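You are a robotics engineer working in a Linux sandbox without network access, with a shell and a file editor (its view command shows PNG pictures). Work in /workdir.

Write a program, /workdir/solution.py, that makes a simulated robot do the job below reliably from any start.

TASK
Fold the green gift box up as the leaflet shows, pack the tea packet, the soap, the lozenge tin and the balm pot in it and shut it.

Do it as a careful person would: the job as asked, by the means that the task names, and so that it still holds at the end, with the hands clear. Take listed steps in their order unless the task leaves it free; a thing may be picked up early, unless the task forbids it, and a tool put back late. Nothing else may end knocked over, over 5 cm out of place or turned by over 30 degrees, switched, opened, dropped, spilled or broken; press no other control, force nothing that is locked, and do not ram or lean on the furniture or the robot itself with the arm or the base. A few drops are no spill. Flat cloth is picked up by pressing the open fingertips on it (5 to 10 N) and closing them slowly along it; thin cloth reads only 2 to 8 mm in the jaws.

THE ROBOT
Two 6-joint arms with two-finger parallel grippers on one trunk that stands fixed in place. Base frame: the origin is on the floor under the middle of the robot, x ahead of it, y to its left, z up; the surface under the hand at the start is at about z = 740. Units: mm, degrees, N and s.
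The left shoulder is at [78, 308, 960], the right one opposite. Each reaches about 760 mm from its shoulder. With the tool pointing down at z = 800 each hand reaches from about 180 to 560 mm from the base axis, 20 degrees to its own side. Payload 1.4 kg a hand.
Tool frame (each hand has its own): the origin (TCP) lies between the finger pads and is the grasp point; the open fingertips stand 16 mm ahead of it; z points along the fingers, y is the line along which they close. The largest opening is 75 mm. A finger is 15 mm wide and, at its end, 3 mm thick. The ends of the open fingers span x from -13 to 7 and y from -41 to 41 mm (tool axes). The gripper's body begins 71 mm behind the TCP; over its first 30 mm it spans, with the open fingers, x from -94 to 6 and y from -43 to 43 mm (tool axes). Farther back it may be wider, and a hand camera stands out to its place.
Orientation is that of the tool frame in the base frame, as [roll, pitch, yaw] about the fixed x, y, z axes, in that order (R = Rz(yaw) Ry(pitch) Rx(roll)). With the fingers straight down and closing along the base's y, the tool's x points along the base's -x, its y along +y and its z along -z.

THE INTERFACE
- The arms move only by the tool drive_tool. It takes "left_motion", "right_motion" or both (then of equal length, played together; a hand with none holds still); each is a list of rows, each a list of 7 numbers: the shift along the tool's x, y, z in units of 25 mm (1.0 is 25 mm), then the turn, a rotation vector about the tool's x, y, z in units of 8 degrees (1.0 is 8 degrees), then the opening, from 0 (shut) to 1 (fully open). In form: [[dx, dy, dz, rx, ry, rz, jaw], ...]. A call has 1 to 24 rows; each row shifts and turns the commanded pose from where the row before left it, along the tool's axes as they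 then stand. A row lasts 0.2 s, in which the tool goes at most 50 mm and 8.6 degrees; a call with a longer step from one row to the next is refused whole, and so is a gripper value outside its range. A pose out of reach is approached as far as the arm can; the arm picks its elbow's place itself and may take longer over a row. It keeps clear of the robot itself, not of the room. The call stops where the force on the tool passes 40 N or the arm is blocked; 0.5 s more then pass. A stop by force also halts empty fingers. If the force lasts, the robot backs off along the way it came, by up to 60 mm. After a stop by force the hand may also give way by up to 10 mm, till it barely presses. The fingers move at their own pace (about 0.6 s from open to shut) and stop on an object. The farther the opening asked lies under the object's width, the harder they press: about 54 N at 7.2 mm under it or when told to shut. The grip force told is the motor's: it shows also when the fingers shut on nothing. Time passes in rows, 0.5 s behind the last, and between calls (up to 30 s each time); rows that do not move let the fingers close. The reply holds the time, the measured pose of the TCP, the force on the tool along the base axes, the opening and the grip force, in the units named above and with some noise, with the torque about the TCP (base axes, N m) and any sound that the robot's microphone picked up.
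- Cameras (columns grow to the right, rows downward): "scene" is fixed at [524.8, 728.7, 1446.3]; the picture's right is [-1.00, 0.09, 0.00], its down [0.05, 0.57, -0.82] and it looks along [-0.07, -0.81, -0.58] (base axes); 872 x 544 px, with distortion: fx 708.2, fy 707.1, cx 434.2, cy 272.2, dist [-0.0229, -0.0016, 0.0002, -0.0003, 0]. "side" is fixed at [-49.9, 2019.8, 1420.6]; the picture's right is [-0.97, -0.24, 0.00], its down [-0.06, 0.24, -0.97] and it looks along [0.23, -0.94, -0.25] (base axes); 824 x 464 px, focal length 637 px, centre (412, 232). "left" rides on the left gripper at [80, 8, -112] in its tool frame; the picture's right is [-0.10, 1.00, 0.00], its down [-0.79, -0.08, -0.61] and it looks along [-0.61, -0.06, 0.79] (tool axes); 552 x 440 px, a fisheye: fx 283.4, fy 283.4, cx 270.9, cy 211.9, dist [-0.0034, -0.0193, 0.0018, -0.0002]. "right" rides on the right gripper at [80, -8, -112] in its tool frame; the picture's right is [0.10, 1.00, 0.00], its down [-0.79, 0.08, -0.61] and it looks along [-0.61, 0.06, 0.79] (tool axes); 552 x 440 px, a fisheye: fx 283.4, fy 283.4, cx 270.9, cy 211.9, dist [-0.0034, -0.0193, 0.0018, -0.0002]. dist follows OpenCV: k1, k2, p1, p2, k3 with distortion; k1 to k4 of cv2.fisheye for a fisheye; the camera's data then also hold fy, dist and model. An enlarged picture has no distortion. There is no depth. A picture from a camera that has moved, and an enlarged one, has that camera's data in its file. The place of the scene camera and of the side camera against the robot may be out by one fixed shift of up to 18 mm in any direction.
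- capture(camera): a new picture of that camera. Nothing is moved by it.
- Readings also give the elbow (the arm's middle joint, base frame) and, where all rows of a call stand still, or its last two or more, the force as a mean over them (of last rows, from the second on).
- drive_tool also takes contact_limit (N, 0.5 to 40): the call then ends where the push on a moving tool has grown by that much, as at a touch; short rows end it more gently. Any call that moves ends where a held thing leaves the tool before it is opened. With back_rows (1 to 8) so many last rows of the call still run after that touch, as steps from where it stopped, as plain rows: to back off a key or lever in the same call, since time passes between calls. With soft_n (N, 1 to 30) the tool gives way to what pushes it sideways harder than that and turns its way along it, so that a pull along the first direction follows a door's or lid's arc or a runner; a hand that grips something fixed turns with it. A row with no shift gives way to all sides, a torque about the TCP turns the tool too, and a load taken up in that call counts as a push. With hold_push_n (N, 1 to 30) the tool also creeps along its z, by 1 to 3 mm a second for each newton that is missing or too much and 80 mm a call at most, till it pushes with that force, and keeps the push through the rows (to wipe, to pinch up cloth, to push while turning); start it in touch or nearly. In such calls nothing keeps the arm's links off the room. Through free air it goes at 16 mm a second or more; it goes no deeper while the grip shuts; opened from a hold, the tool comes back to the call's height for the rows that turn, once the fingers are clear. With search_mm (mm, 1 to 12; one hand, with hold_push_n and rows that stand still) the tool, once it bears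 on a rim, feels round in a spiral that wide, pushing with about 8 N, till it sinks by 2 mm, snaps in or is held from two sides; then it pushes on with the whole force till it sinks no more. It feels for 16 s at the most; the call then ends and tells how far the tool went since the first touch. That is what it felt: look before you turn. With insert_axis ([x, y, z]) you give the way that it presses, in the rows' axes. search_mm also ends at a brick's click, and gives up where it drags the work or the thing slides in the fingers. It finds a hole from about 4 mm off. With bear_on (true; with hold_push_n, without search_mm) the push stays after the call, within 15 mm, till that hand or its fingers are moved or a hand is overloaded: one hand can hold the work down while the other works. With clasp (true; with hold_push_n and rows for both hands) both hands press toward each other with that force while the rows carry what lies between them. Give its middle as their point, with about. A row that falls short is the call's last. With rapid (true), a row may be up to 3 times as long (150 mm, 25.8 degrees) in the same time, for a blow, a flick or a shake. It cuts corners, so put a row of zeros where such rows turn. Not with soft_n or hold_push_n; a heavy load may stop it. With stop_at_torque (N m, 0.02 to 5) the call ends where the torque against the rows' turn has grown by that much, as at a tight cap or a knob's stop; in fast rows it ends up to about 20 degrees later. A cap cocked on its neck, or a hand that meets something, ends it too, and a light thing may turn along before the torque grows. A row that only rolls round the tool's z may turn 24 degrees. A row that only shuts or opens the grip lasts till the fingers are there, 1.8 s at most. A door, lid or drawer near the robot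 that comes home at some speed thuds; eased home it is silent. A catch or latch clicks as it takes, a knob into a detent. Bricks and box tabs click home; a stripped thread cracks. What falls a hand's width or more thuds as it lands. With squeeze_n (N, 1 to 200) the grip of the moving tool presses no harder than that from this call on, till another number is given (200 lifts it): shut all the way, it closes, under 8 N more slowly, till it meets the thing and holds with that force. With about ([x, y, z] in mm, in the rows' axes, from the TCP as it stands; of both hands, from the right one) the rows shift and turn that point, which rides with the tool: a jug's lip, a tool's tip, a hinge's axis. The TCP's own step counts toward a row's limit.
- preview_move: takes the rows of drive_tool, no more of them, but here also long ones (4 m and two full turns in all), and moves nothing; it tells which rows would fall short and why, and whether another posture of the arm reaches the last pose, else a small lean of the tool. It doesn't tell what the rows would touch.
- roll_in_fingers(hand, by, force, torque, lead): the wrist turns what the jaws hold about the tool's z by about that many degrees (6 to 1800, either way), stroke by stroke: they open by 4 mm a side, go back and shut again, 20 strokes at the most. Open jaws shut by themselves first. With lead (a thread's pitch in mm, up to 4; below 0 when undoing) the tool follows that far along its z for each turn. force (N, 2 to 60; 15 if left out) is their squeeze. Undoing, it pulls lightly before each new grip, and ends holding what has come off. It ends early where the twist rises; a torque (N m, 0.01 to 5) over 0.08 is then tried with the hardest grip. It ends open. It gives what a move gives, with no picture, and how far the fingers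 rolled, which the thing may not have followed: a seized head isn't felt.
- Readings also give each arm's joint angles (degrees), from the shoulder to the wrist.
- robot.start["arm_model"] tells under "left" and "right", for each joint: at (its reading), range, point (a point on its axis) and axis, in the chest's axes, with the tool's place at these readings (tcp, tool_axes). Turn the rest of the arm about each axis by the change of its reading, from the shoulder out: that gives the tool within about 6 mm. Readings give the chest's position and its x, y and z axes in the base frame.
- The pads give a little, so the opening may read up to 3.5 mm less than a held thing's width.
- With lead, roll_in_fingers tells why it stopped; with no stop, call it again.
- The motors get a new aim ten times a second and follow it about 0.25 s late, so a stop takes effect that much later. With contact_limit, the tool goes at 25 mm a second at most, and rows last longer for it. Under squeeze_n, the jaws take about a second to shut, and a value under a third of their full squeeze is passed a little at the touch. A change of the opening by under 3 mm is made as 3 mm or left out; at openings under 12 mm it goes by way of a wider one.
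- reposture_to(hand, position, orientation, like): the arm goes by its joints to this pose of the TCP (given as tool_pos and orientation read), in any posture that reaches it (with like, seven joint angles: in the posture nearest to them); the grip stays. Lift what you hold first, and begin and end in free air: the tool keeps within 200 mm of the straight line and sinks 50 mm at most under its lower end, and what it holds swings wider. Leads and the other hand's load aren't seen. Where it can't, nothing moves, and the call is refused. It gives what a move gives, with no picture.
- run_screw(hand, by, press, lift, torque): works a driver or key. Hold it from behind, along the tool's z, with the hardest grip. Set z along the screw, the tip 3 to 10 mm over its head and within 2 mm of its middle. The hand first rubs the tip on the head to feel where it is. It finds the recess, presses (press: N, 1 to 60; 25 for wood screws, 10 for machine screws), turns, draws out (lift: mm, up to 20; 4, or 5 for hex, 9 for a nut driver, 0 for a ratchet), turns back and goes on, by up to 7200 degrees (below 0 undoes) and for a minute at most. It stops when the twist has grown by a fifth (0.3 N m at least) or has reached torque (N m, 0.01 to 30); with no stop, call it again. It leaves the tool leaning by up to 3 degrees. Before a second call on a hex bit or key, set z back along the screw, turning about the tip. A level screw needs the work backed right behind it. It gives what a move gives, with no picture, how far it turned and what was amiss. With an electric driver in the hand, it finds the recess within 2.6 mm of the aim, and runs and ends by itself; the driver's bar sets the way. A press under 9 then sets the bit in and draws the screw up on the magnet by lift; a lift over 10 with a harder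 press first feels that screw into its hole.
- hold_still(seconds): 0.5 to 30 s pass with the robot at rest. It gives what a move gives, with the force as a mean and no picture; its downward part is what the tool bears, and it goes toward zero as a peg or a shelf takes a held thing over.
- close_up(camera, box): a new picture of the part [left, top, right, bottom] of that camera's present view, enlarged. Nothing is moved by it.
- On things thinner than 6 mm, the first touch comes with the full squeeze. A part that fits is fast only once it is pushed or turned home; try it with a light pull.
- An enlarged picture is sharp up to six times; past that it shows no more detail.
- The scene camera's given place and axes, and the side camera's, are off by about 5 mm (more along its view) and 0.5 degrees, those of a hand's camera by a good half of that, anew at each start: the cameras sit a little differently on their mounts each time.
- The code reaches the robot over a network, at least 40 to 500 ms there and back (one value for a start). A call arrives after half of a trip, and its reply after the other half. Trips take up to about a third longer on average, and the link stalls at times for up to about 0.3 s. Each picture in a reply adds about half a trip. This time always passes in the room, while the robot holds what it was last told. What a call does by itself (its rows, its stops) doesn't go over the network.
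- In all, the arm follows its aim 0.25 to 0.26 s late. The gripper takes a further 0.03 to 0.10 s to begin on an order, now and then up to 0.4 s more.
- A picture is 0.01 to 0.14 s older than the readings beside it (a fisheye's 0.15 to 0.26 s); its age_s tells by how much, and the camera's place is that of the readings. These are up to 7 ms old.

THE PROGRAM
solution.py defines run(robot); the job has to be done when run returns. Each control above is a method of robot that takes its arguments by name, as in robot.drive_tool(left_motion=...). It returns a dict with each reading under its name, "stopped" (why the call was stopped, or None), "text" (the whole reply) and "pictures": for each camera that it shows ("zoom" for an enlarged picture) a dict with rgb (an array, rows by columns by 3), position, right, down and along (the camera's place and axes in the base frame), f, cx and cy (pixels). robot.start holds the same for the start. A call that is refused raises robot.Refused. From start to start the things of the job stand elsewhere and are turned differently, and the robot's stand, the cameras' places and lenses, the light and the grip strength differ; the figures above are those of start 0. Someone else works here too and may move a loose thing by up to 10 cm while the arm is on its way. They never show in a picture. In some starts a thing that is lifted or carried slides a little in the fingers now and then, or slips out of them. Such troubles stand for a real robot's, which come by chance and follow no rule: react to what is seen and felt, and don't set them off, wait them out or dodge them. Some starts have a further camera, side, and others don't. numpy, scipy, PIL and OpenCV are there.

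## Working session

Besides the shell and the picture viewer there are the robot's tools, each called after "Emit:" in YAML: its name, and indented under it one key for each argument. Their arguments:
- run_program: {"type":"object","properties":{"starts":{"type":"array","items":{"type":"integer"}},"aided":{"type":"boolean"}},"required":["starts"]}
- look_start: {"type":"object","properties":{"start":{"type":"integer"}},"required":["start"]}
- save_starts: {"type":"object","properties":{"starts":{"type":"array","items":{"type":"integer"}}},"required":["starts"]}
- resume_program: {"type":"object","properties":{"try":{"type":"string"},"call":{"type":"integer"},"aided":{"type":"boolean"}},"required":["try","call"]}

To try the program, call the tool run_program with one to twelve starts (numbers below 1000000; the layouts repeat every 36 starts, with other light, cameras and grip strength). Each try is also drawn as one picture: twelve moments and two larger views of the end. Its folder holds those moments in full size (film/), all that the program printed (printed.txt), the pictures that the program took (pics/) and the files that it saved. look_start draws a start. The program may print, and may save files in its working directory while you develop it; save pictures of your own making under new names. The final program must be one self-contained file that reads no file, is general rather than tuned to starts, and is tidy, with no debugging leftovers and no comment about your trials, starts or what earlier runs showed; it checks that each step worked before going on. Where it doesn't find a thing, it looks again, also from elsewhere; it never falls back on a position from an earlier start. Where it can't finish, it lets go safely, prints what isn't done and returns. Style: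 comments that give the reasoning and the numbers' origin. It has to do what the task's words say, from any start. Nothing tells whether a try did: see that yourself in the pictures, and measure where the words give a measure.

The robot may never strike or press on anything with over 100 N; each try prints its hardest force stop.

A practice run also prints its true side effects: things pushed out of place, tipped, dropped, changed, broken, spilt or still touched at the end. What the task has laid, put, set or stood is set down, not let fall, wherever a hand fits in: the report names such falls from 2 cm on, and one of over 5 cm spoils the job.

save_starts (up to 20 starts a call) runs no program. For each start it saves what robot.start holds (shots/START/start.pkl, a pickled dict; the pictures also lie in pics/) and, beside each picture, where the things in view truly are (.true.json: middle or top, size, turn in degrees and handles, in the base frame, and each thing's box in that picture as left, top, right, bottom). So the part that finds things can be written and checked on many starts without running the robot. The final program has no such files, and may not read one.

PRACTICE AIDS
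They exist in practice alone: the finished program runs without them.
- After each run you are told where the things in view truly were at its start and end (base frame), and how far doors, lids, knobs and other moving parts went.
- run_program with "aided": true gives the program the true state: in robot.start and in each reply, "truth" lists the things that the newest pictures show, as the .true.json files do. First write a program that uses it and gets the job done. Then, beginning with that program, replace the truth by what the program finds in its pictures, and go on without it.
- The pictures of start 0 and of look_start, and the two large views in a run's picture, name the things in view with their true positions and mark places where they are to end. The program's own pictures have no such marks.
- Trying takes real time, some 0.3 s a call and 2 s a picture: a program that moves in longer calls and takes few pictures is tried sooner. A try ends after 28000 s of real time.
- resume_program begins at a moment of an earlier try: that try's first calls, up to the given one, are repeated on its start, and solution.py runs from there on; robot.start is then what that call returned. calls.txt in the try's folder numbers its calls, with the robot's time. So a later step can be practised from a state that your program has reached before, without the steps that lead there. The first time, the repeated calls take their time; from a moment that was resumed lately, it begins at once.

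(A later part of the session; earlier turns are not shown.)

```bash
cd /workdir/src; cat c_see.py
```

```text
# --------------------------------------------------------------------------
# Pictures
# --------------------------------------------------------------------------

# One open finger's outline in its hand's picture, as lines in tool axes with the
# number of points to take on each; averaged from pictures of both hands.
FINGER_LINES = [((6.7, 57.3, -45.7), (6.1, 44.2, -12.9), 10),
                ((6.1, 44.2, -12.9), (5.5, 40.2, 12.8), 8),
                ((4.9, 39.6, 15.7), (4.3, 38.0, 15.9), 3),
                ((2.5, 37.5, 15.9), (-7.4, 37.0, 13.7), 3),
                ((-7.4, 37.0, 13.7), (-41.1, 38.1, -28.2), 12)]


def corners(xs, ys, zs):
    return [(x, y, z) for x in xs for y in ys for z in zs]


def hand_parts(width):
    """Corners (tool axes) of the two fingers, the gripper's body, the wrist and the camera."""
    fingers = [corners((-9, 6), (s * width / 2, s * (width / 2 + 3)), [16])
               + corners((-62, 7), (s * width / 2, s * (width / 2 + 23)), (-54, -70)) for s in (1, -1)]
    return [np.array(part, float) for part in (
        *fingers, corners((-100, 7), (-62, 62), (-70, -90)),
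        corners((-85, 0), (-42, 42), (-90, -260)), corners((0, 100), (-20, 20), (-100, -140)))]


class Picture:
    """A picture and its lens. `pose` is the camera's as given, until it is corrected."""

    DIRECTIONS = 12   # edge directions told apart

    def __init__(self, data, arm=None):
        self.data, self.arm = data, arm
        self.rgb = np.asarray(data["rgb"], np.float32)
        self.given = frame(data["right"], data["down"], data["along"], data["position"])
        self.pose = self.given
        self.clear = np.ones(self.rgb.shape[:2], np.uint8)   # 0 where the robot is in the way
        self.green = cv2.GaussianBlur(self.rgb[..., 1] - self.rgb[..., 0], (0, 0), 0.6)
        # The card has a fifth to a third more green than red; wood has less.
        self.card = ((self.green > 0.14 * self.rgb[..., 1] + 2)
                     & (self.rgb[..., 1] > 0.95 * self.rgb[..., 2]))

    def pixels(self, points, pose=None):
        """Columns and rows at which points of the base frame show."""
        pose = self.pose if pose is None else pose
        x, y, z = np.moveaxis((points - pose[:3, 3]) @ pose[:3, :3], -1, 0)
        data = self.data
        k = data.get("dist")
        if data.get("model") == "fisheye":
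            off = np.hypot(x, y) + 1e-9
            angle = np.minimum(np.arctan2(off, z), 1.7)
            scale = angle * np.polyval([*k[3::-1], 1], angle ** 2) / off
        else:
            scale = 1 / np.maximum(z, 1.0)
            if k is not None:
                scale *= np.polyval([k[1], k[0], 1], np.minimum((x * x + y * y) * scale ** 2, 2))
        return np.stack([data["f"] * x * scale + data["cx"] - 0.5,
                         data.get("fy", data["f"]) * y * scale + data["cy"] - 0.5], -1)

    def per_mm(self, points):
        return self.data["f"] / np.linalg.norm(points - self.pose[:3, 3], axis=-1)

    def edge_pixels(self, points, along, pose=None):
        """Where edge points show, and the edges' normals in the picture."""
        at = self.pixels(points, pose)
        run = unit(self.pixels(points + 0.1 * along, pose) - at)
        return at, np.stack([-run[..., 1], run[..., 0]], -1)

    @staticmethod
    def sample(image, at):
        """The image at a grid of pixels, 0 outside it."""
        at = at.astype(np.float32)
        return cv2.remap(image, at[..., 0], at[..., 1], cv2.INTER_LINEAR)

    def cells(self, at):
        """Rows and columns for looking pixels up; what is outside goes to the border."""
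        size = self.clear.shape
        return tuple(np.clip(np.round(at[..., 1 - k]), 0, size[k] - 1).astype(int) for k in (0, 1))

    def mask_robot(self, arms):
        """Mark the border and what the hands and forearms hide."""
        self.clear[:] = 1
        for arm in arms:
            pose = arm.pose
            _, points, axes = arm.chain(arm.joints + arm.offsets)
            cube = np.array(corners(*[(-35, 35)] * 3))
            links = [np.vstack([points[k] + cube, points[k + 1] + cube]) for k in (1, 2)]
            links.append(np.vstack([points[4] + s * axes[4] + cube for s in (-45, 45)]))   # the wrist's motor
            parts = hand_parts(arm.width)[:-1 if arm is self.arm else None]
            for part in [apply(pose, part) for part in parts] + links:
                # Midpoints too, since a fisheye bends straight edges.
                part = ((part[:, None] + part) / 2).reshape(-1, 3)
                part = part[unit(part - self.pose[:3, 3]) @ self.pose[:3, 2] > 0.1]
                if len(part) > 2:
                    cv2.fillConvexPoly(self.clear, cv2.convexHull(self.pixels(part).astype(np.int32)), 0)
        if self.data.get("model") == "fisheye":
            rows, columns = np.indices(self.clear.shape)
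            # The corners beyond this radius are black.
            self.clear[np.hypot(columns - self.data["cx"], rows - self.data["cy"]) > self.data["f"]] = 0
        self.clear = cv2.erode(self.clear, np.ones((9, 9)), borderValue=0)

    def map_edges(self):
        """For each direction, every pixel's distance to where green ends that way."""
        near = np.ones((5, 5), np.uint8)
        level = np.maximum(cv2.dilate(self.green, near), 6) / (cv2.dilate(np.uint8(self.card), near) + 1e-6)
        fall = [-cv2.Sobel(self.green, cv2.CV_32F, *order) / 8 / level for order in ((1, 0), (0, 1))]
        # An edge loses at least a sixth of the green from one pixel to the next.
        edges = cv2.Canny(*(np.int16(1000 * np.clip(f, -5, 5)) for f in fall), 130, 190, L2gradient=True) > 0
        facing = heading(*fall)
        step = 360 / self.DIRECTIONS
        self.distances = np.array([
            cv2.distanceTransform(np.uint8(~(edges & (np.abs(wrap(facing - k * step)) < step))), cv2.DIST_L2, 3)
            for k in range(self.DIRECTIONS)])

    def edge_distance(self, at, normals):
        """Distance to the nearest like edge, and whether the place can be seen."""
        direction = np.round(heading(normals[..., 0], normals[..., 1]) * self.DIRECTIONS / 360)
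        cells = self.cells(at)
        return self.distances[(direction.astype(int) % self.DIRECTIONS, *cells)], self.clear[cells] > 0

    def steepest_fall(self, image, at, normals, reach):
        """Along each normal: where the image falls most, and its values before and after."""
        steps = np.arange(-reach - 1.5, reach + 1.6, 0.25)
        profile = self.sample(image, at[:, None] + normals[:, None] * steps[:, None])
        fall = cv2.blur(profile[:, 3:-9] - profile[:, 9:-3], (3, 1))
        best, rows = fall.argmax(1), np.arange(len(at))
        return steps[6:-6][best], profile[rows, best], profile[rows, best + 12]


def find_mount(picture, mount):
    """A hand camera's true place on its hand, from the outline of the open fingers.

    None where they do not stand out dark against what lies behind them.
    """
    points, along = [], []
    for a, b, count in FINGER_LINES:
        points += [np.add(a, np.subtract(b, a) * (k + 0.5) / count) for k in range(count)]
        along += [unit(np.subtract(b, a))] * count
    points = np.vstack([points, np.multiply(points, (1, -1, 1))])
    along = np.vstack([along, np.multiply(along, (-1, 1, -1))])
    darkness, error = -picture.rgb.max(2), np.zeros(6)
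    for reach in (22, 12, 6, 3, 2):
        at, normals = picture.edge_pixels(points, along, mount @ nudge(error))
        offset, inside, outside = picture.steepest_fall(darkness, at, normals, reach)
        found, sharp = at + normals * offset[:, None], outside < 1.2 * inside - 3

        def misses(values):
            miss = ((picture.pixels(points, mount @ nudge(values)) - found) * normals).sum(1)
            return np.r_[miss * sharp, values[:3] / 8, values[3:] / 0.6]

        fit = least_squares(misses, error, loss="cauchy", f_scale=max(0.5, reach / 5))
        error = fit.x
    return mount @ nudge(error) if np.mean(sharp & (np.abs(fit.fun[:-6]) < 1)) > 0.8 else None


# --------------------------------------------------------------------------
# Following the blank, and the arms' errors along with it
# --------------------------------------------------------------------------

class Tracker:
    """A Kalman filter that is fed the blank's edges as the cameras show them.

    The hands lie up to 15 mm and 5 degrees off their readings. The blank is a
    known shape on a known plane, so every picture of it also tells about those
    errors, and they are part of the state.
    """

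    PLACE = slice(0, 3)     # the base's x, y and heading
    ANGLES = slice(3, 17)   # the folds
    SCENE = slice(17, 23)   # the scene camera's shift and turn
    # For each arm: six joint offsets, six values of passing play, its footing.
    ARMS = {"left": 23, "right": 41}
    PLAY = np.array([0.2, 0.2, 0.25, 0.4, 0.4, 0.4])   # scatter between pictures, degrees

    def __init__(self, rig):
        self.rig = rig
        self.state = np.zeros(59)
        arm = np.r_[[1.0, 1.5, 2, 2, 2.5, 2], self.PLAY, [2.0] * 3, [0.4] * 3]
        self.spread = np.diag(np.r_[[20.0, 20, 4], [0.3] * 14, [12.0] * 3, [0.5] * 3, arm, arm] ** 2)
        pictures = rig.robot.start["pictures"]
        self.given_mounts = {arm.name: inv(arm.reading) @ Picture(pictures[arm.name]).given
                             for arm in rig.arms}
        self.mounts = {}
        self.latest = []                 # the pictures last learnt from
        self.outcomes = [{}]             # sets of angles, one of which the last move has left
        self.loose = set()               # folds that have been worked on
        self.locked = set()              # folds that can no longer move
        self.watched = EDGE_IS_CUT.copy()   # the edge points in use

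    @property
    def pose(self):
        return lying(*self.state[self.PLACE])

    def poses(self):
        return panel_poses(self.pose, self.state[self.ANGLES])

    def angle(self, fold):
        return self.state[3 + FOLDS.index(fold)]

    def fold_frame(self, fold):
        """Origin amid the fold, y along it, x the way its flap points when flat."""
        panel = PANELS[fold]
        return (self.poses()[NAMES.index(panel.parent)]
                @ frame(panel.out, np.cross(UP, panel.out), UP, panel.hinge))

    def forget(self, first, values, doubts):
        part = slice(first, first + len(values))
        self.state[part] = values
        self.spread[part, :] = self.spread[:, part] = 0
        self.spread[part, part] = np.diag(np.square(doubts))

    def expect(self, fold, angle=None, doubt=3.0):
        """Say what a fold's angle should be after a move (None: as it was)."""
        if fold not in self.locked:
            self.loose.add(fold)
            doubt = min(doubt, 4) if fold == "top" else doubt   # too narrow to be searched for
            self.forget(3 + FOLDS.index(fold), [self.angle(fold) if angle is None else angle], [doubt])

    def watch_creases(self, *panels):
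        """Once these panels stand, their creases may show as outlines too."""
        self.watched |= np.isin(NAMES, panels)[EDGE_OWNERS]

    def expect_place(self, pose=None, doubt=8.0):
        """Say where the base should be after a move (None: where it was)."""
        pose = self.pose if pose is None else pose
        self.forget(0, [*pose[:2, 3], heading(*pose[:2, 0])], [doubt, doubt, doubt / 3])
        for fold in self.loose - self.locked - {"top"}:   # any touch may bend a standing flap a little
            self.spread[(3 + FOLDS.index(fold),) * 2] += 4

    def place_cameras(self, *pictures):
        """Pass the state on to the arms and the pictures.

        Each picture also learns which part of the state moves its camera, and how.
        """
        for arm in self.rig.arms:
            errors = self.state[self.ARMS[arm.name]:]
            arm.offsets, arm.footing = errors[:6] + errors[6:12], nudge(errors[12:18], WORK)
        for picture in pictures:
            arm = picture.arm
            if arm is None:
                picture.pose = nudge(self.state[self.SCENE], picture.given[:3, 3]) @ picture.given
                picture.part, picture.twists = self.SCENE, nudge_twists(picture.pose[:3, 3])
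                continue
            given = self.given_mounts[arm.name]
            joints = arm.joints_at(picture.given @ inv(given))
            tool, points, axes = arm.chain(joints + arm.offsets)
            picture.pose = arm.footing @ tool @ self.mounts.get(arm.name, given)
            picture.part = slice(self.ARMS[arm.name], self.ARMS[arm.name] + 18)
            picture.twists = np.vstack([twists(points, axes)] * 2 + [nudge_twists(WORK)])

    def prepare(self, data, arm=None):
        picture = Picture(data, arm)
        if arm and arm.name not in self.mounts and arm.width > WIDE - 0.6:
            mount = find_mount(picture, self.given_mounts[arm.name])
            if mount is not None:
                self.mounts[arm.name] = mount
        self.place_cameras(picture)
        picture.mask_robot(self.rig.arms)
        return picture

    def capture(self, arm=None):
        """A new picture from an arm's camera, or else from the scene camera."""
        name = arm.name if arm else "scene"
        return self.prepare(self.rig.robot.capture(camera=name)["pictures"][name], arm)

    def close_up(self, points):
        """The part of the scene camera's view that holds the points, enlarged."""
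        whole = Picture(self.rig.robot.start["pictures"]["scene"])
        self.place_cameras(whole)
        at, size = whole.pixels(points), np.array(whole.clear.shape[::-1])
        low = np.clip(at.min(0) - 20, 0, size - 60)
        box = [int(v) for v in (*low, *np.clip(at.max(0) + 20, low + 50, size - 1))]
        return self.prepare(self.rig.robot.close_up(camera="scene", box=box)["pictures"]["zoom"])

    def outline(self):
        """All corners of all panels."""
        return np.vstack([apply(pose, np.c_[panel.outline, np.zeros(len(panel.outline))])
                          for pose, panel in zip(self.poses(), PANELS.values())])

    def mask_walls(self, picture, point):
        """Mark in a picture the panels whose planes part the camera from a point."""
        for k, pose in enumerate(self.poses()):
            if np.prod(apply(inv(pose), [picture.pose[:3, 3], point])[:, 2]) < 0:
                outline = [np.int32(picture.pixels(apply(pose, EDGE_POINTS[EDGE_OWNERS == k])))]
                cv2.fillPoly(picture.clear, outline, 0)
                # And 2 mm more, lest a wall's edge be taken for that of a thing behind it.
                cv2.polylines(picture.clear, outline, True, 0, 1 + int(4 * picture.per_mm(point)))
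        return picture

    def look(self, *arms, scene=False):
        """Take pictures and learn from them. False where they do not fit the blank."""
        pictures = [self.capture(arm) for arm in arms]
        return self.learn(pictures + [self.close_up(self.outline())] if scene else pictures)

    def edges(self, picture, chosen=True):
        return showing_edges(self.poses(), picture.pose[:3, 3], picture.data["f"], self.watched & chosen)

    def find_flat_blank(self, picture):
        """Match the flat outline to the green in a plan view. Gives the share that fits."""
        cell = 5.0
        x, y = np.meshgrid(np.arange(-250, 1150, cell), np.arange(-950, 950, cell))
        at = picture.pixels(np.stack([x, y, np.full_like(x, TABLE)], -1))
        # Green speaks for the blank, bare table against it, hidden places say nothing.
        plan = picture.sample(np.float32(np.where(picture.card, 1, -1) * picture.clear), at)
        best = (-np.inf,)
        for yaw in range(0, 360, 3):
            stencil = np.zeros((131, 131), np.float32)
            for panel in PANELS.values():
                outline = panel.outline @ turn(UP * yaw)[:2, :2].T / cell + 65
                cv2.fillPoly(stencil, [np.int32(np.round(outline))], 1)
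            _, score, _, (column, row) = cv2.minMaxLoc(cv2.matchTemplate(plan, stencil, cv2.TM_CCORR))
            best = max(best, (score / stencil.sum(), x[0, column + 65], y[row + 65, 0], yaw))
        self.forget(0, best[1:], [15, 15, 3])
        return best[0]

    def search_place(self, pictures, chosen, reach):
        """Slide and turn the model over the table to where most chosen edges agree."""
        steps = np.linspace(-1, 1, 13)
        slides = np.array(corners(steps, steps, [0.0]))
        while reach > 2:
            turns = [turn(UP * step * reach / 3, self.pose[:3, 3]) for step in steps]
            # Where the edges leave a choice, the smaller change wins.
            scores = -2 * (np.square(slides).sum(1) + np.square(steps)[:, None])
            for picture in pictures:
                points, along, _ = self.edges(picture, chosen)
                normals = picture.edge_pixels(points, along)[1]
                slack = 1.5 + reach / 5 * picture.per_mm(points)
                for row, turned in zip(scores, turns):
                    distance, clear = picture.edge_distance(
                        picture.pixels(apply(turned, points) + reach * slides[:, None]), normals)
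                    row += (np.maximum(0, 1 - distance / slack) * clear).sum(1)
            spin, slide = np.unravel_index(scores.argmax(), scores.shape)
            self.state[self.PLACE] += reach * np.r_[slides[slide, :2], steps[spin] / 3]
            reach /= 4

    def search_angle(self, pictures, k, chosen, doubt):
        """Swing fold k to where most of the chosen edges agree."""
        expected, step = self.state[3 + k], max(1.0, doubt / 8)
        best = (-np.inf, expected)
        for angle in np.arange(max(-20, expected - 3 * doubt), min(170, expected + 3 * doubt), step):
            self.state[3 + k] = angle
            score = -((angle - expected) / doubt) ** 2
            for picture in pictures:
                points, along, _ = self.edges(picture, chosen)
                distance, clear = picture.edge_distance(*picture.edge_pixels(points, along))
                slack = 1.5 + (1 + step / 2) * picture.per_mm(points)
                score += (np.maximum(-0.2, 1 - distance / slack) * clear).sum()
            best = max(best, (score, angle))
        self.state[3 + k] = best[1]

    def measure(self, picture, reach):
        """Distances from the model's edges to the picture's (nan: none), their slopes and panels.

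        The unit is a pixel, but no less than the 0.7 mm to which the model is true.
        """
        points, along, index = self.edges(picture)
        at, normals = picture.edge_pixels(points, along)
        seen = picture.clear[picture.cells(at)] > 0
        points, index, at, normals = points[seen], index[seen], at[seen], normals[seen]
        slope = np.zeros((len(points), len(self.state)))
        if not seen.any():
            return np.zeros(0), slope, index
        offset, inside, outside = picture.steepest_fall(picture.green, at, normals, reach)
        offset[(inside < 5) | (outside > 0.5 * inside)] = np.nan
        pull = np.stack([((picture.pixels(points + 0.1 * e) - at) * normals).sum(1) * 10
                         for e in np.eye(3)], 1)
        wrench = np.hstack([pull, np.cross(points, pull)])
        folds = np.array([self.fold_frame(fold) for fold in FOLDS])
        slope[:, self.PLACE] = wrench @ nudge_twists(self.pose[:3, 3])[[0, 1, 5]].T
        slope[:, self.ANGLES] = (wrench @ twists(folds[:, :3, 3], -folds[:, :3, 1]).T
                                 * MOVED_BY[EDGE_OWNERS[index]])
        slope[:, picture.part] = -wrench @ picture.twists.T
        size = np.maximum(1, 0.7 * picture.per_mm(points))
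        # In deep shade the card shows no green, so a miss there says nothing.
        telling = ~np.isnan(offset) | (picture.rgb[..., 1][picture.cells(at - 3 * normals)] > 50)
        return (offset / size)[telling], (slope / size[:, None])[telling], EDGE_OWNERS[index][telling]

    def fit(self, pictures):
        """Move the state to the pictures. Gives its new spread, and for each panel
        how many of its edge points should show and how many do."""
        self.place_cameras(*pictures)
        before, weight = self.state.copy(), np.linalg.inv(self.spread)

        # Coarse: the place from the panels that are known, then the others in turn.
        doubts = np.sqrt(self.spread.diagonal()[self.ANGLES])
        unsure = doubts > 4
        drift, camera = np.eye(len(self.state), 2), pictures[0].twists
        drift[pictures[0].part] = -(camera[:, :3] + np.cross(camera[:, 3:], self.pose[:3, 3]))[:, :2]
        reach = 3 * np.sqrt((drift.T @ self.spread @ drift).diagonal().max())
        self.search_place(pictures, ~(MOVED_BY & unsure).any(1)[EDGE_OWNERS], max(reach, 6))
        for k in np.flatnonzero(unsure):
            unsure[k] = False
            panels = MOVED_BY[:, k] & ~(MOVED_BY & unsure & (doubts > 10)).any(1)
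            self.search_angle(pictures, k, panels[EDGE_OWNERS], doubts[k])

        # Fine: Gauss-Newton steps on the distances to the edges.
        for reach in (8, 6, 4, 3, 2, 2, 2):
            offset, slope, owners = map(np.concatenate, zip(*(self.measure(p, reach) for p in pictures)))
            trust = np.nan_to_num(1 / (1 + (offset / (reach / 3)) ** 2))
            total = weight + slope.T @ (slope * trust[:, None])
            self.state += np.linalg.solve(
                total, slope.T @ np.nan_to_num(trust * offset) + weight @ (before - self.state))
            self.place_cameras(*pictures)
        return (np.linalg.inv(total), np.bincount(owners, minlength=len(NAMES)),
                np.bincount(owners, np.abs(offset) < 1.2, len(NAMES)))

    def learn(self, pictures):
        """Learn from pictures. False, with nothing changed, where they do not fit the blank."""
        for picture in pictures:
            picture.map_edges()
            if picture.arm:
                self.forget(self.ARMS[picture.arm.name] + 6, np.zeros(6), self.PLAY)
        self.latest = pictures
        state, spread = self.state, self.spread
        best, trials = (-np.inf, state, spread), [(outcome, set()) for outcome in self.outcomes]
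        for outcome, doubted in trials:
            self.state, self.spread = state.copy(), spread.copy()
            for fold in {*outcome, *doubted}:
                self.expect(fold, outcome.get(fold), 35 if fold in doubted else 3)
            expected = self.state.copy()
            after, shown, found = self.fit(pictures)
            # One edge of a flap may line up with another by chance, so a fold
            # that is far from where it should be has to explain more.
            surprise = np.abs(self.state - expected)[self.ANGLES].max() / 4 + 2 * len(doubted)
            score = found.sum() - 0.2 * shown.sum() - surprise
            if score > best[0] and found.sum() >= max(25, 0.55 * shown.sum()):
                best = score, self.state, after
            # A panel whose edges are missing is not where it was thought to be.
            missing = {fold for fold, n, k in zip(FOLDS, shown[1:], found[1:])
                       if n >= 8 and k < 0.45 * n} & self.loose - self.locked
            if missing - doubted and found.sum() > 0.3 * shown.sum():
                trials.append((outcome, doubted | missing))
        score, self.state, self.spread = best
        self.place_cameras(*pictures)
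        if score > -np.inf:
            self.outcomes = [{}]
        return score > -np.inf
```

```bash
cd /workdir/src; cat f_fold.py
```

```text
# --------------------------------------------------------------------------
# Folding
# --------------------------------------------------------------------------

def set_after(peak):
    """The angle that a crease keeps of the largest one it had: about half, and 0.6 if held there."""
    return max(0.0, 0.53 * (peak - 4))


def astride(fold, side):
    """Makes way points with one fingertip `foot` mm inside a crease and the other beyond it."""
    panel = PANELS[fold]
    # The fingers are wedges of 37 degrees: set upright, they pass between the ears, and the wings.
    aside = turn((0, -18 * abs(panel.out[1]), 0), TIP)

    def way(foot, tilt, width, press=0.0):
        standing = stand(panel.hinge + HALF * UP - foot * panel.out, panel.out, tilt, width, side, press)
        return standing._replace(pose=standing.pose @ aside)

    return way


# Which way the tool's y points where it matters: clear of the ears, and of the tuck.
SIDES = {"front": [1], "top": [1], "inner": [1], "right wing": [1], "left wing": [-1]}
# The tray's folds once the tabs are home, as measured on the folded box.
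TRAY = {"front": 89.6, "top": 84, "inner": 96, "right side": 89.3, "left side": 89.3,
        "right front ear": 90, "left front ear": 90}
# The same for the lid, which sinks until its wings stand on the base.
SHUT = {"back": 87.7, "lid": 94.8, "tuck": 85}
AJAR = 62   # the lid's angle while the tuck is led in; past 72 its edge would meet the front wall
SPRUNG = {fold: set_after(90) for fold in ("back", "lid")}   # a lid that has not held


class Folder(Bench):
    """The ways of folding the card. Each ends with a look at what it has done."""

    def flap(self, fold):
        """A flap's length, and its angle to the table."""
        panel = PANELS[fold]
        if fold == "inner":
            return 47.5, self.box.angle("top") + self.box.angle("inner")
        if fold == "front":   # the finger meets the far crease of the wall's top
            return 53.0, self.box.angle("front") + 4
        return ((panel.outline - panel.hinge[:2]) @ panel.out[:2]).max(), self.box.angle(fold)

    def straddle(self, fold, foot, tilt):
        """Get the box to where the right hand can tilt astride a crease; gives its way maker."""
        ways = [astride(fold, side) for side in SIDES.get(fold, (1, -1))]
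        return self.arrange({way: {self.right: [lifted(way(foot, 0, WIDE), 70), way(foot, 0, WIDE, 20),
                                                way(foot, tilt, 50, 20)]} for way in ways})

    def see_flap(self, fold, angle, doubt):
        """Look at a flap that has been worked on; what hangs on it may have been bent too."""
        self.box.expect_place()
        for other in FOLDS:
            if fold in lineage(other) and other != "top":
                self.box.expect(other, doubt=8)
            elif "front" in lineage(fold) and "side" in other:   # the hand may have brushed them
                self.box.expect(other, doubt=5)
        self.box.expect(fold, angle, doubt)
        self.look(self.right, scene=True)

    def pinch(self, fold, most):
        """Turn a flap up, to `most` degrees, between a finger on its parent and one behind its edge.

        A low flap only comes up a little and slips off, but keeps a part of
        that, so each pinch gets a better hold than the one before.
        """
        arm, press, squeeze = self.right, 22.0, 14   # pressed harder than pulled, the inner fingertip stays put
        way = self.straddle(fold, 25, 32)
        length, start = self.flap(fold)
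        edge = length * max(0, cos(start))
        low = start < 10   # then the outer fingertip has to bear on the table to catch the edge
        first = -2.5 if low else 2
        foot = min(WIDE - edge - (6 if low else 3), 0.85 * length)
        wide = way(foot if low else min(foot, WIDE - edge - 15), first, WIDE)
        self.hover(arm, wide)
        self.land(arm, lifted(wide, 6))
        landed = way(foot, first, WIDE, press)
        landed = landed._replace(at=pad(-np.sign(landed.at[1]), 30)) if low else landed
        self.play(arm, lifted(landed, 4), *bearing(landed, press), speed=10)
        width, jaw = foot + edge, foot + edge - 32
        self.play(arm, way(foot, first, width, press)._replace(jaw=jaw, at=landed.at), squeeze_n=squeeze)
        # While the edge sticks to the pad, tilting the hand about the inner fingertip
        # turns the flap. Once it leads the hand by 50 degrees it slides, and the jaws shut.
        ways, tilt, lead = [way(foot, 4, width, press)._replace(jaw=jaw)], 4, start
        while tilt < 40 and (lead < 56 or tilt < 24):
            if not arm.reaches(placed(self.box.pose, way(foot, tilt + 4, width, press))):
                break
            tilt += 4
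            lead = asin(min(0.95, sin(start - first) + foot * (sin(tilt) - sin(first)) / length))
            width = min(width, foot * cos(tilt) + length * cos(lead))
            ways.append(way(foot, tilt, width - 4, press)._replace(jaw=jaw))
        self.play(arm, *ways)
        peak = tilt + lead
        if lead > 46 or (lead > 30 and arm.width < jaw + 2):
            # The card and the pads' give take 5 mm of the opening.
            least = np.clip(foot * cos(tilt) + length * cos(most - tilt) + 5, 9, max(9, arm.width))
            self.play(arm, *(way(foot, tilt, w, press) for w in np.linspace(arm.width, least, 8)[1:]), squeeze_n=20)
            peak = tilt + acos((arm.width - 5 - foot * cos(tilt)) / length)
        opening = np.linspace(arm.width, WIDE, int((WIDE - arm.width) / 15) + 2)
        self.play(arm, *(way(foot, tilt, w, 6) for w in opening), way(foot, tilt, WIDE),
                  lifted(way(foot - 8, tilt, WIDE), 15), lifted(way(20, tilt / 2, WIDE), length + 15),
                  lifted(way(foot, 0, WIDE), length + 50))
        kept = (start + set_after(peak)) / 2
        if fold == "inner":   # the stiffer crease next to it takes a sixth
            self.box.expect("top", kept / 6, 4)
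            kept *= 5 / 6
        self.see_flap(fold, kept, 8 + abs(set_after(peak) - start) / 4)

    def flatten(self, fold, tilt, hold):
        """Lay a half raised flap over onto its parent, so that it springs back to upright.

        The hand's `tilt` sets how low the outer fingertip holds it for `hold` seconds.
        """
        arm = self.right
        length, start = self.flap(fold)
        foot = length + 7
        way = self.straddle(fold, foot, 26)
        wide = way(min(foot, WIDE - length * cos(start) - 15), 6, WIDE)
        self.hover(arm, wide)
        self.land(arm, lifted(wide, 6))
        self.play(arm, lifted(way(foot, 8, WIDE), 4), *bearing(way(foot, 8, WIDE), 18), speed=10)
        self.play(arm, *(way(foot, 24, width, 18) for width in range(62, 19, -6)), squeeze_n=25)
        if tilt < 24:
            self.play(arm, way(foot, tilt, 22, 18), way(foot, tilt, 22, 18)._replace(at=TIP))
        self.rig.wait(hold)
        self.play(arm, way(foot, 24, 20, 10), *(way(foot, 24, width, 8) for width in range(30, 76, 9)),
                  way(foot, 16, WIDE), lifted(way(40, 12, WIDE), 20), lifted(way(40, 0, WIDE), length + 50))
        self.see_flap(fold, 90, 8)

    def fold_ear(self, fold, hold, release):
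        """Take an ear by its faces and roll the wrist about its upright crease.

        It is held at 165 degrees for `hold` seconds, and let go at `release`
        degrees, since bending it back any farther would undo the crease.
        """
        box, panel = self.box, PANELS[fold]
        inward = -np.sign(panel.hinge[0]) * X
        corner = -86.3 * inward + panel.hinge[1] * Y
        up = -down(inward, 90 - np.clip(box.angle(panel.parent), 87, 90))
        axis = up * np.cross(panel.out, inward)[2]
        length, start = self.flap(fold)
        # The wrist's range leaves one way round for each ear: the fingers' broad
        # side points to the tip of a right ear, and to the crease of a left one.
        ahead, radius, height = (-panel.out, 30, 22) if fold.startswith("right") else (panel.out, length - 4, 28)
        flat = hand(corner + height * up + radius * panel.out, np.cross(ahead, up), -up)

        def way(angle, jaw=0.0, press=0.0):
            # Pressing down through the ear keeps the box from turning along.
            pose = turn(axis * angle, corner) @ flat
            return Way(pose, jaw, -press * UP, apply(inv(pose), corner - panel.out * max(0, angle) * 0.3))

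        keys = [lifted(way(start), 60), way(80), way(165, 0, 14)]
        arm = self.arrange({arm: {arm: keys} for arm in (self.right, self.left)})
        self.park(self.other(arm))
        self.hover(arm, way(start))
        start = box.angle(fold)
        self.land(arm, way(start, 40))
        self.play(arm, way(start), squeeze_n=40)
        self.play(arm, *(way(angle, 0, 6 + angle / 20) for angle in np.linspace(start, 165, 14)))
        self.rig.wait(hold)
        self.play(arm, *(way(angle, 0, (angle - 70) / 8) for angle in np.linspace(150, release, 4)),
                  way(release), way(release, 30), way(release, 30), lifted(way(release, 30), 55))
        self.play(arm, lifted(way(50, WIDE), 80))   # from here the ear is not seen edge on
        box.expect_place(doubt=15)
        box.expect(panel.parent)
        box.expect(fold, 80, 20)
        self.look(arm, scene=True)
        self.park(self.left)

    def crease_top(self):
        """Crease the wall's top, which is too narrow to yield before the inner wall does.

        The fingertips clamp the 6 mm strip right at the table, like a folding brake, and tip it.
        """
        arm, press = self.right, 22.0
        way = self.straddle("top", 10, 40)
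        self.hover(arm, way(18, 2, WIDE))
        self.land(arm, lifted(way(18, 2, WIDE), 6))
        self.play(arm, *bearing(way(18, 2, WIDE), press), speed=10)
        self.play(arm, way(18, 10, 50, press), way(18, 10, 30, press), squeeze_n=200)
        for hold in (0, 0, 0, 0, 3, 15):   # each round gains on the last, up to 105 degrees
            self.play(arm, way(18, 0, 24, press), way(8, 0, 12, press), way(1, 0, 2, press)._replace(jaw=0), speed=6)
            self.play(arm, way(1, 40, 2, 14)._replace(jaw=0))
            self.rig.wait(hold + 0.5)
            self.play(arm, way(4, 15, 14), lifted(way(18, 0, 34), 3))
            self.play(arm, *bearing(way(18, 0, 34), press), speed=10)
        self.play(arm, way(18, 0, 34), lifted(way(15, 0, 60), 90), lifted(way(15, 0, WIDE), 100))
        self.box.expect("inner", 40)
        self.see_flap("top", 58, 1)

    def roll_front(self):
        """Stand the front wall up and roll the inner wall over the ears, with the left hand.

        One fingertip follows the wall's outside while the other leads the inner
        wall over and down; the right hand holds the base meanwhile.
        """
        left, right, box = self.left, self.right, self.box
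        start = box.angle("front")

        def way(aside, front, radius, lean, width, force=(0, 0), off=2.0):
            at = pad(1, width)
            point = PANELS["front"].hinge + 10 * X - radius * down(Y, 90 - front) + off * down(Y, -front)
            # Leaning sideways gives the reach that is lost as the hand comes upright.
            tilt = aside * np.clip(1 - lean / 30, 0, 1)
            pose = hand(point, -down(Y, lean + 90), down(Y, lean) * cos(tilt) - X * sin(tilt), at)
            return Way(pose, width, (0, *force), at)

        rolling = [(start, 85, 52, 52, (0, 0), 9), (start, 37, 52, 52, (0, 0), 9), (start + 5, 37, 52, 45),
                   (70, 37, 42, 45, (2, 0)), (90, 37, 30, 45, (4, 0)), (90, 37, 0, 42, (4, -2)),
                   (90, 26, 0, 31, (2, -4)), (90, 18, 0, 19, (1, -2))]
        leaving = [(90, 16, 0, 30, (0, 0), 12), (90, 70, 0, 50, (0, 0), 22), (70, 130, 20, WIDE, (0, 0), 22)]
        pin = stand(np.array([18, 30, HALF]), -Y, 30, 14, 1, 16)
        stroke = (90, 18, -8, 12, (0, -22), 5)
        aside = self.arrange({aside: {left: [way(aside, *key) for key in (*rolling, stroke, *leaving)], right: [pin]}
                              for aside in (30, 40)})
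        first, *rest = (way(aside, *key) for key in rolling)
        self.go(right, placed(box.pose, lifted(pin, 70)))
        self.land(right, lifted(pin, 8))
        self.play(right, *bearing(pin, 16))
        box.expect_place(doubt=4)
        self.hover(left, first, 40)   # the inner wall is hard to make out
        self.land(left, first)
        clicks = self.rig.clicks
        box.watch_creases("front", "top")
        box.outcomes = [TRAY, {"front": 50, "inner": 55}]   # it will hold, or spring open again
        for step in rest:   # the pause after each lets the soft arm catch up
            self.play(left, step, speed=12, squeeze_n=200)
        # Light strokes down the inner wall draw the tabs over the base and into their
        # slots. A hard squeeze would flatten the wall's top and lift them out.
        for lean, squeeze in ((0, 8), (-8, 8), (-8, 8), (-12, 10), (-8, 12), (-12, 16), (-8, 8)):
            if self.rig.clicks < clicks + 2:
                loose = way(aside, 90, 18, lean, 20, off=5 - lean / 2)
                shut = way(aside, 90, 18, lean, 8 - lean / 2, off=1 - lean / 2)._replace(jaw=0)
                self.play(left, loose, speed=12)
                self.play(left, shut, shut, shut, squeeze_n=squeeze)
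                # The push is eased before the fingers open, or they would shoot down on the base.
                self.play(left, *(shut._replace(force=-push * UP) for push in (22, 22, 22, 22, 22, 10)))
                self.play(left, shut._replace(jaw=20, force=-10 * UP), loose._replace(force=-8 * UP), loose)
        self.play(left, *(way(aside, *key) for key in leaving), speed=15, squeeze_n=200)
        self.play(right, lifted(pin, 0), lifted(pin, 60))
        self.park(right)
        box.expect_place()
        self.look(left, scene=True)
        self.park(left)
        if box.angle("front") > 80:
            self.press_tabs()
        else:   # green against green, these two do not show
            box.expect("top", 58)
            box.expect("inner", 55)

    def press_tabs(self):
        """Press on the wall's top: it takes about 25 N to click the tabs into their slots."""
        arm = self.right
        end = np.array([-2.5, 0, 14.8])   # the middle of the fingers' ends, which slope by 12 degrees
        ways = {side: Way(hand((0, -72, WALL + 2), side * X, -UP, end) @ turn((0, 12, 0), end), 3, -28 * UP, end)
                for side in (1, -1)}
        way = ways[self.arrange({side: {arm: [lifted(way, 40), way]} for side, way in ways.items()})]
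        self.hover(arm, way)
        self.land(arm, lifted(way, 8))
        self.play(arm, *bearing(way, 28), way, way)
        self.play(arm, lifted(way, 0), lifted(way._replace(jaw=WIDE), 60))
        self.box.expect_place(doubt=4)
        self.look(arm, scene=True)

    def crease_back(self):
        """Break the crease of the back wall by tipping the empty tray over it.

        Otherwise a push on the lid would bend only the lid's own crease.
        """
        arm, hinge = self.right, PANELS["back"].hinge
        first = hand((0, -72.6, 24), -Y, down(-X, 33))

        def way(angle, jaw=0.0):
            pose = turn(-X * angle, hinge) @ first
            return Way(pose, jaw, -1.5 * sin(angle) * UP, apply(inv(pose), hinge))

        self.arrange({"back": {arm: [lifted(way(0), 60), way(0), way(40), way(78)]}})
        self.hover(arm, way(0))
        self.land(arm, way(0, 45))
        self.play(arm, way(0), squeeze_n=30)
        tipping = [way(angle) for angle in np.linspace(0, 78, 12)]
        self.play(arm, *tipping)
        self.rig.wait(8)
        self.play(arm, *tipping[::-1], way(0), way(0, 45), way(0, 45), lifted(way(0, 45), 50), lifted(way(0, WIDE), 90))
        self.box.expect_place(doubt=10)
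        self.box.expect("back", 32, 10)   # the lid's weight takes a few degrees
        self.box.expect("lid")
        self.look(arm, scene=True)

    def shut_lid(self):
        """Wipe the back wall and the lid over with the right hand; the left leads the tuck in."""
        left, right, box = self.left, self.right, self.box

        def finger(y, z, lean, push=0.0):
            return Way(hand((0, y, z), -Y, down(Y, lean)), 3, push * Y)

        def wiper(back, lid, radius=62, push=0.0, pull=0.0, off=0.0):
            # One fingertip is on the lid, `radius` from its crease; the other trails
            # it to the middle of the back wall and holds that upright.
            angles = [{"back": back, "lid": lid}.get(fold, 0) for fold in FOLDS]
            pose = panel_poses(np.eye(4), angles)[NAMES.index("lid")]
            point = apply(pose, PANELS["lid"].hinge + (0, radius, -2 - off))
            span = (0, 77, 32) - point
            lean = min(50, heading(span[1], -span[2]) % 360)
            width = np.clip(min(np.linalg.norm(span), (point[2] - 30) / sin(lean)), 3, WIDE)
            at = pad(1, width)
            tool = hand(point, down(-Y, lean + 90), down(-Y, lean) * cos(25) - X * sin(25), at)
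            return Way(tool, width, pose[:3, 2] * push - pull * Y, at)

        back, lid = box.angle("back"), box.angle("lid")
        if lid < 25:
            keys = [(back, lid, 120, 0, 0, 20), (back + 5, lid, 120, 0.3, 0, 0), (85, lid, 95, 1, 0, 0),
                    (90, 25, 65, 1.6, 0, 0), (90, 45, 62, 1.8, 0, 0)]
        else:   # once creased, a lid pushed far out would fold first and bring its wings down on the ears
            keys = [(back, lid, 10, 0, 0, 20), (back + 5, lid, 10, 0, 0.3, 0), (90, lid, 10, 0.5, 2.5, 0),
                    (90, lid, 62, 0.5, 1.5, 0)]
        keys.append((90, AJAR, 62, 1.8, 0.5, 0))
        behind, fence = wiper(min(back, 50), min(lid, 50), 185, off=20), finger(-80, 25, 45)
        # The side of the finger takes the tuck's edge along its arc, over the front wall.
        top = 72 + 0.7 * max(0, 50 - box.angle("tuck"))
        leading = [finger(y, z, 20, push) for y, z, push in (
            (-108, top, 0), (-101, top - 1, 0), (-94, top - 2, 0.2), (-88, 69, 0.5), (-82, 67, 1),
            (-76, 66, 1.5), (-70, 65, 2), (-65, 64, 2.5), (-60, 64, 3))]
        leaving = [wiper(90, 45, 90, off=25), wiper(45, 40, 160, off=30)]
        self.arrange({"lid": {right: [behind, wiper(90, 90), *leaving, *(wiper(*key) for key in keys)],
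                              left: [fence, leading[-1]]}})
        self.park(left)
        self.go(right, placed(box.pose, behind))
        self.land(right, wiper(*keys[0]))
        self.hover(left, finger(-102, 25, 45))
        self.land(left, finger(-102, 25, 45))
        self.play(left, fence, speed=10)   # it keeps the box from sliding away
        box.watch_creases("back", "lid", "right side", "left side")
        for fold, angle in SPRUNG.items():   # from here on the hands have to clear an upright lid
            box.expect(fold, angle, 15)
        box.expect("tuck", doubt=12)
        for a, b in zip(keys, keys[1:]):
            self.play(right, *(wiper(*key) for key in np.linspace(a, b, 5)[1:]), speed=12)
        self.play(left, finger(-120, 35, 45), finger(-115, top, 20))
        self.rig.settle(left)
        for lefts, rights in (
                (leading, [wiper(90, AJAR, 62, 1.8, pull) for pull in np.linspace(0.5, 2, 9)]),
                ([finger(-61, 61, 20, 3)], [wiper(90, lid, 62, max(1.8, lid / 4 - 15), 2) for lid in np.linspace(AJAR, 82, 8)]),
                ([finger(-70, 61, 20, 1), finger(-95, 64, 20)], [wiper(90, 85, 62, 5, 1.5)])):
            self.rig.move_both({left: [placed(box.pose, way) for way in lefts],
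                                right: [placed(box.pose, way) for way in rights]}, speed=8)
        self.play(right, wiper(90, 90, 62, 6, 1.5), wiper(90, 90, 62, 10, 1.5), speed=8)
        self.rig.wait(15)   # the creases settle, and then the tuck's friction holds the lid
        free = wiper(90, 90)._replace(pose=shift(0, 10, 8) @ wiper(90, 90).pose)
        # The hand goes back the way it came, since the lid may follow it.
        self.play(right, wiper(90, 90), free, *leaving)
        self.play(left, finger(-110, 130, 30)._replace(jaw=WIDE))
        self.park(right)
        box.expect_place(doubt=10)
        box.outcomes = [SHUT, SPRUNG]
        self.look(left, scene=True)
```

```bash
cd /workdir/src; for s in 68 104 140; do echo == $s; ./l2 086.$s | grep -E "slide|carry|NOTE|!!|shut|crease_back|pack" | cut -c1-170; done
```

```text
== 68
20  look tea packet 380 [0.61, 0.58, 0.4, 0.25, 0.23, 0.4, 0.07, 0.09, 0.03] [ 5.2 -2.2] 0
117 carry 339,-152,134 | 337 -153 134
147 carry 306,-30,216 | 304 -30 216
174 carry 332,-16,213 | 328 -16 213
217 carry 314,-140,142 | 310 -141 142
257 carry 319,-154,138 | 316 -154 139
295 carry 328,-172,133 | 325 -172 134
370 carry 375,-151,131 | 371 -152 132
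416 carry 361,-90,153 | 359 -94 153 fro:51 top:54 inn:48
461  NOTE heard: click, click
468 carry 314,-144,142 | 314 -148 143 fro:90 top:83 inn:96 TAB -68.9 -0.22
490 carry 318,-18,210 | 313 -21 210
637 carry 357,-22,220 | 356 -26 220
637 crease_back | 354 -26 220 bac:31
666  look tea packet 30 [0.52, 0.57, 0.34, 0.53, 0.57, 0.34] [4.2 2.8] 0
690  look tea packet 30 [0.65, 0.83, 0.38] [5.  2.8] 0
662 pack tea packet | 354 -26 220
690 pack soap | 354 -26 220
717 pack lozenge tin | 354 -26 220
745 pack balm pot | 354 -26 220
770 carry 336,-11,176 | 332 -13 178
784 carry 331,-7,177 | 332 -13 177
799  NOTE the right forearm leant on something, up to 33 N stopped in row 19 (right hand): the arm was blocked; the commanded pose is now the measured one
770 shut_lid !! stopped in row 19 (right hand): the arm was b
807  NOTE the right forearm leant on something, up to 69 N stopped in row 14 (right hand): the arm was blocked; the commanded pose is now the measured one
806 shut_lid !! stopped in row 14 (right hand): the arm was b
814  NOTE the right forearm leant on something, up to 18 N stopped in row 14 (right hand): the arm was blocked; the commanded pose is now the measured one
813 shut_lid !! stopped in row 14 (right hand): the arm was b
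849  NOTE right hand row 2 (row 2: the arm would meet the robot's body; short by 17.0 mm and 3.0 degrees) J 38 18 134 0 92 42
820 shut_lid !! a hand fell short of its way
== 104
25  look tea packet 380 [0.67, 0.66, 0.37, 0.18, 0.15, 0.19, 0.19, 0.25, 0.16] [ 2.8 -1.3] 0
113 carry 338,-156,136 | 339 -160 136
141 carry 308,-30,212 | 306 -34 212
169 carry 331,-17,213 | 327 -17 214
212 carry 317,-146,141 | 315 -145 142
263 carry 324,-160,138 | 321 -163 139
354 carry 375,-148,133 | 372 -151 133
398  NOTE stopped in row 9 (right hand): the held thing left the tool; the commanded pose is now the measured one
400  NOTE right hand row 1 (row 1: the arm would meet the robot's body; short by 9.0 mm and 0.0 degrees) J 23 27 143 -27 94 72
390 pinch fro !! a hand fell short of its way
407 carry 356,-92,152 | 352 -96 152 fro:47 top:52
445  NOTE heard: click, click
452 carry 309,-123,151 | 306 -127 152 fro:90 top:83 inn:96 TAB -68.9 -0.21
476 carry 313,-20,211 | 307 -23 212
611 carry 355,-18,220 | 351 -22 221
611 crease_back | 352 -21 220 bac:33
638  look tea packet 30 [0.56, 0.38, 0.45, 0.54, 0.37, 0.45] [5.1 4.9] -4
658  look tea packet 30 [0.69, 0.85, 0.48] [5.1 1.8] -1
634 pack tea packet | 352 -21 220
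658 pack soap | 352 -21 220
684 pack lozenge tin !! the lozenge tin is not between the fingers
699 pack lozenge tin | 351 -20 220
726 pack balm pot | 351 -20 220
753 carry 329,-14,177 | 327 -20 179
766 carry 327,-10,178 | 323 -16 179
781  NOTE the right forearm leant on something, up to 27 N stopped in row 21 (right hand): the arm was blocked; the commanded pose is now the measured one
753 shut_lid !! stopped in row 21 (right hand): the arm was b
814  NOTE right hand row 2 (row 2: the arm would meet the robot's body; short by 25.0 mm and 5.0 degrees) J 38 16 136 0 91 40
788 shut_lid !! a hand fell short of its way
== 140
20  look tea packet 380 [0.46, 0.31, 0.3, 0.14, 0.12, 0.18, 0.21, 0.21, 0.13] [ 5.9 -5. ] 1
100 carry 332,-175,108 | 328 -175 108
140 carry 335,-146,128 | 333 -149 128
170 carry 312,-29,219 | 311 -29 219
200 carry 334,-19,212 | 331 -16 213
245 carry 314,-144,143 | 308 -141 143
286 carry 320,-156,138 | 315 -154 138
318 carry 327,-164,138 | 322 -165 139
386 carry 373,-144,136 | 367 -147 136
437 carry 361,-96,153 | 358 -99 153 fro:52 inn:46
484  NOTE heard: click, click
492 carry 314,-134,148 | 313 -136 150 fro:90 top:84 inn:95 TAB -68.9 -0.31
518 carry 321,-20,211 | 320 -22 211
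633 carry 359,-20,218 | 356 -20 219
633 crease_back | 357 -18 218 bac:32
662  look tea packet 30 [0.47, 0.28, 0.36] [6.7 1.3] 0
684  look tea packet 30 [0.63, 0.84, 0.46] [ 5.3 -1.2] -0
658 pack tea packet | 357 -18 218
684 pack soap | 357 -17 219
712 pack lozenge tin | 357 -17 219
738 pack balm pot | 357 -17 219
765 carry 332,-16,178 | 332 -19 179
775 carry 329,-15,178 | 326 -17 179
788  NOTE the right forearm leant on something, up to 6 N
817  NOTE right hand row 1 (row 1: the arm would meet the robot's body; short by 5.0 mm and 2.0 degrees) J 38 16 137 -2 91 41
765 shut_lid !! a hand fell short of its way
```

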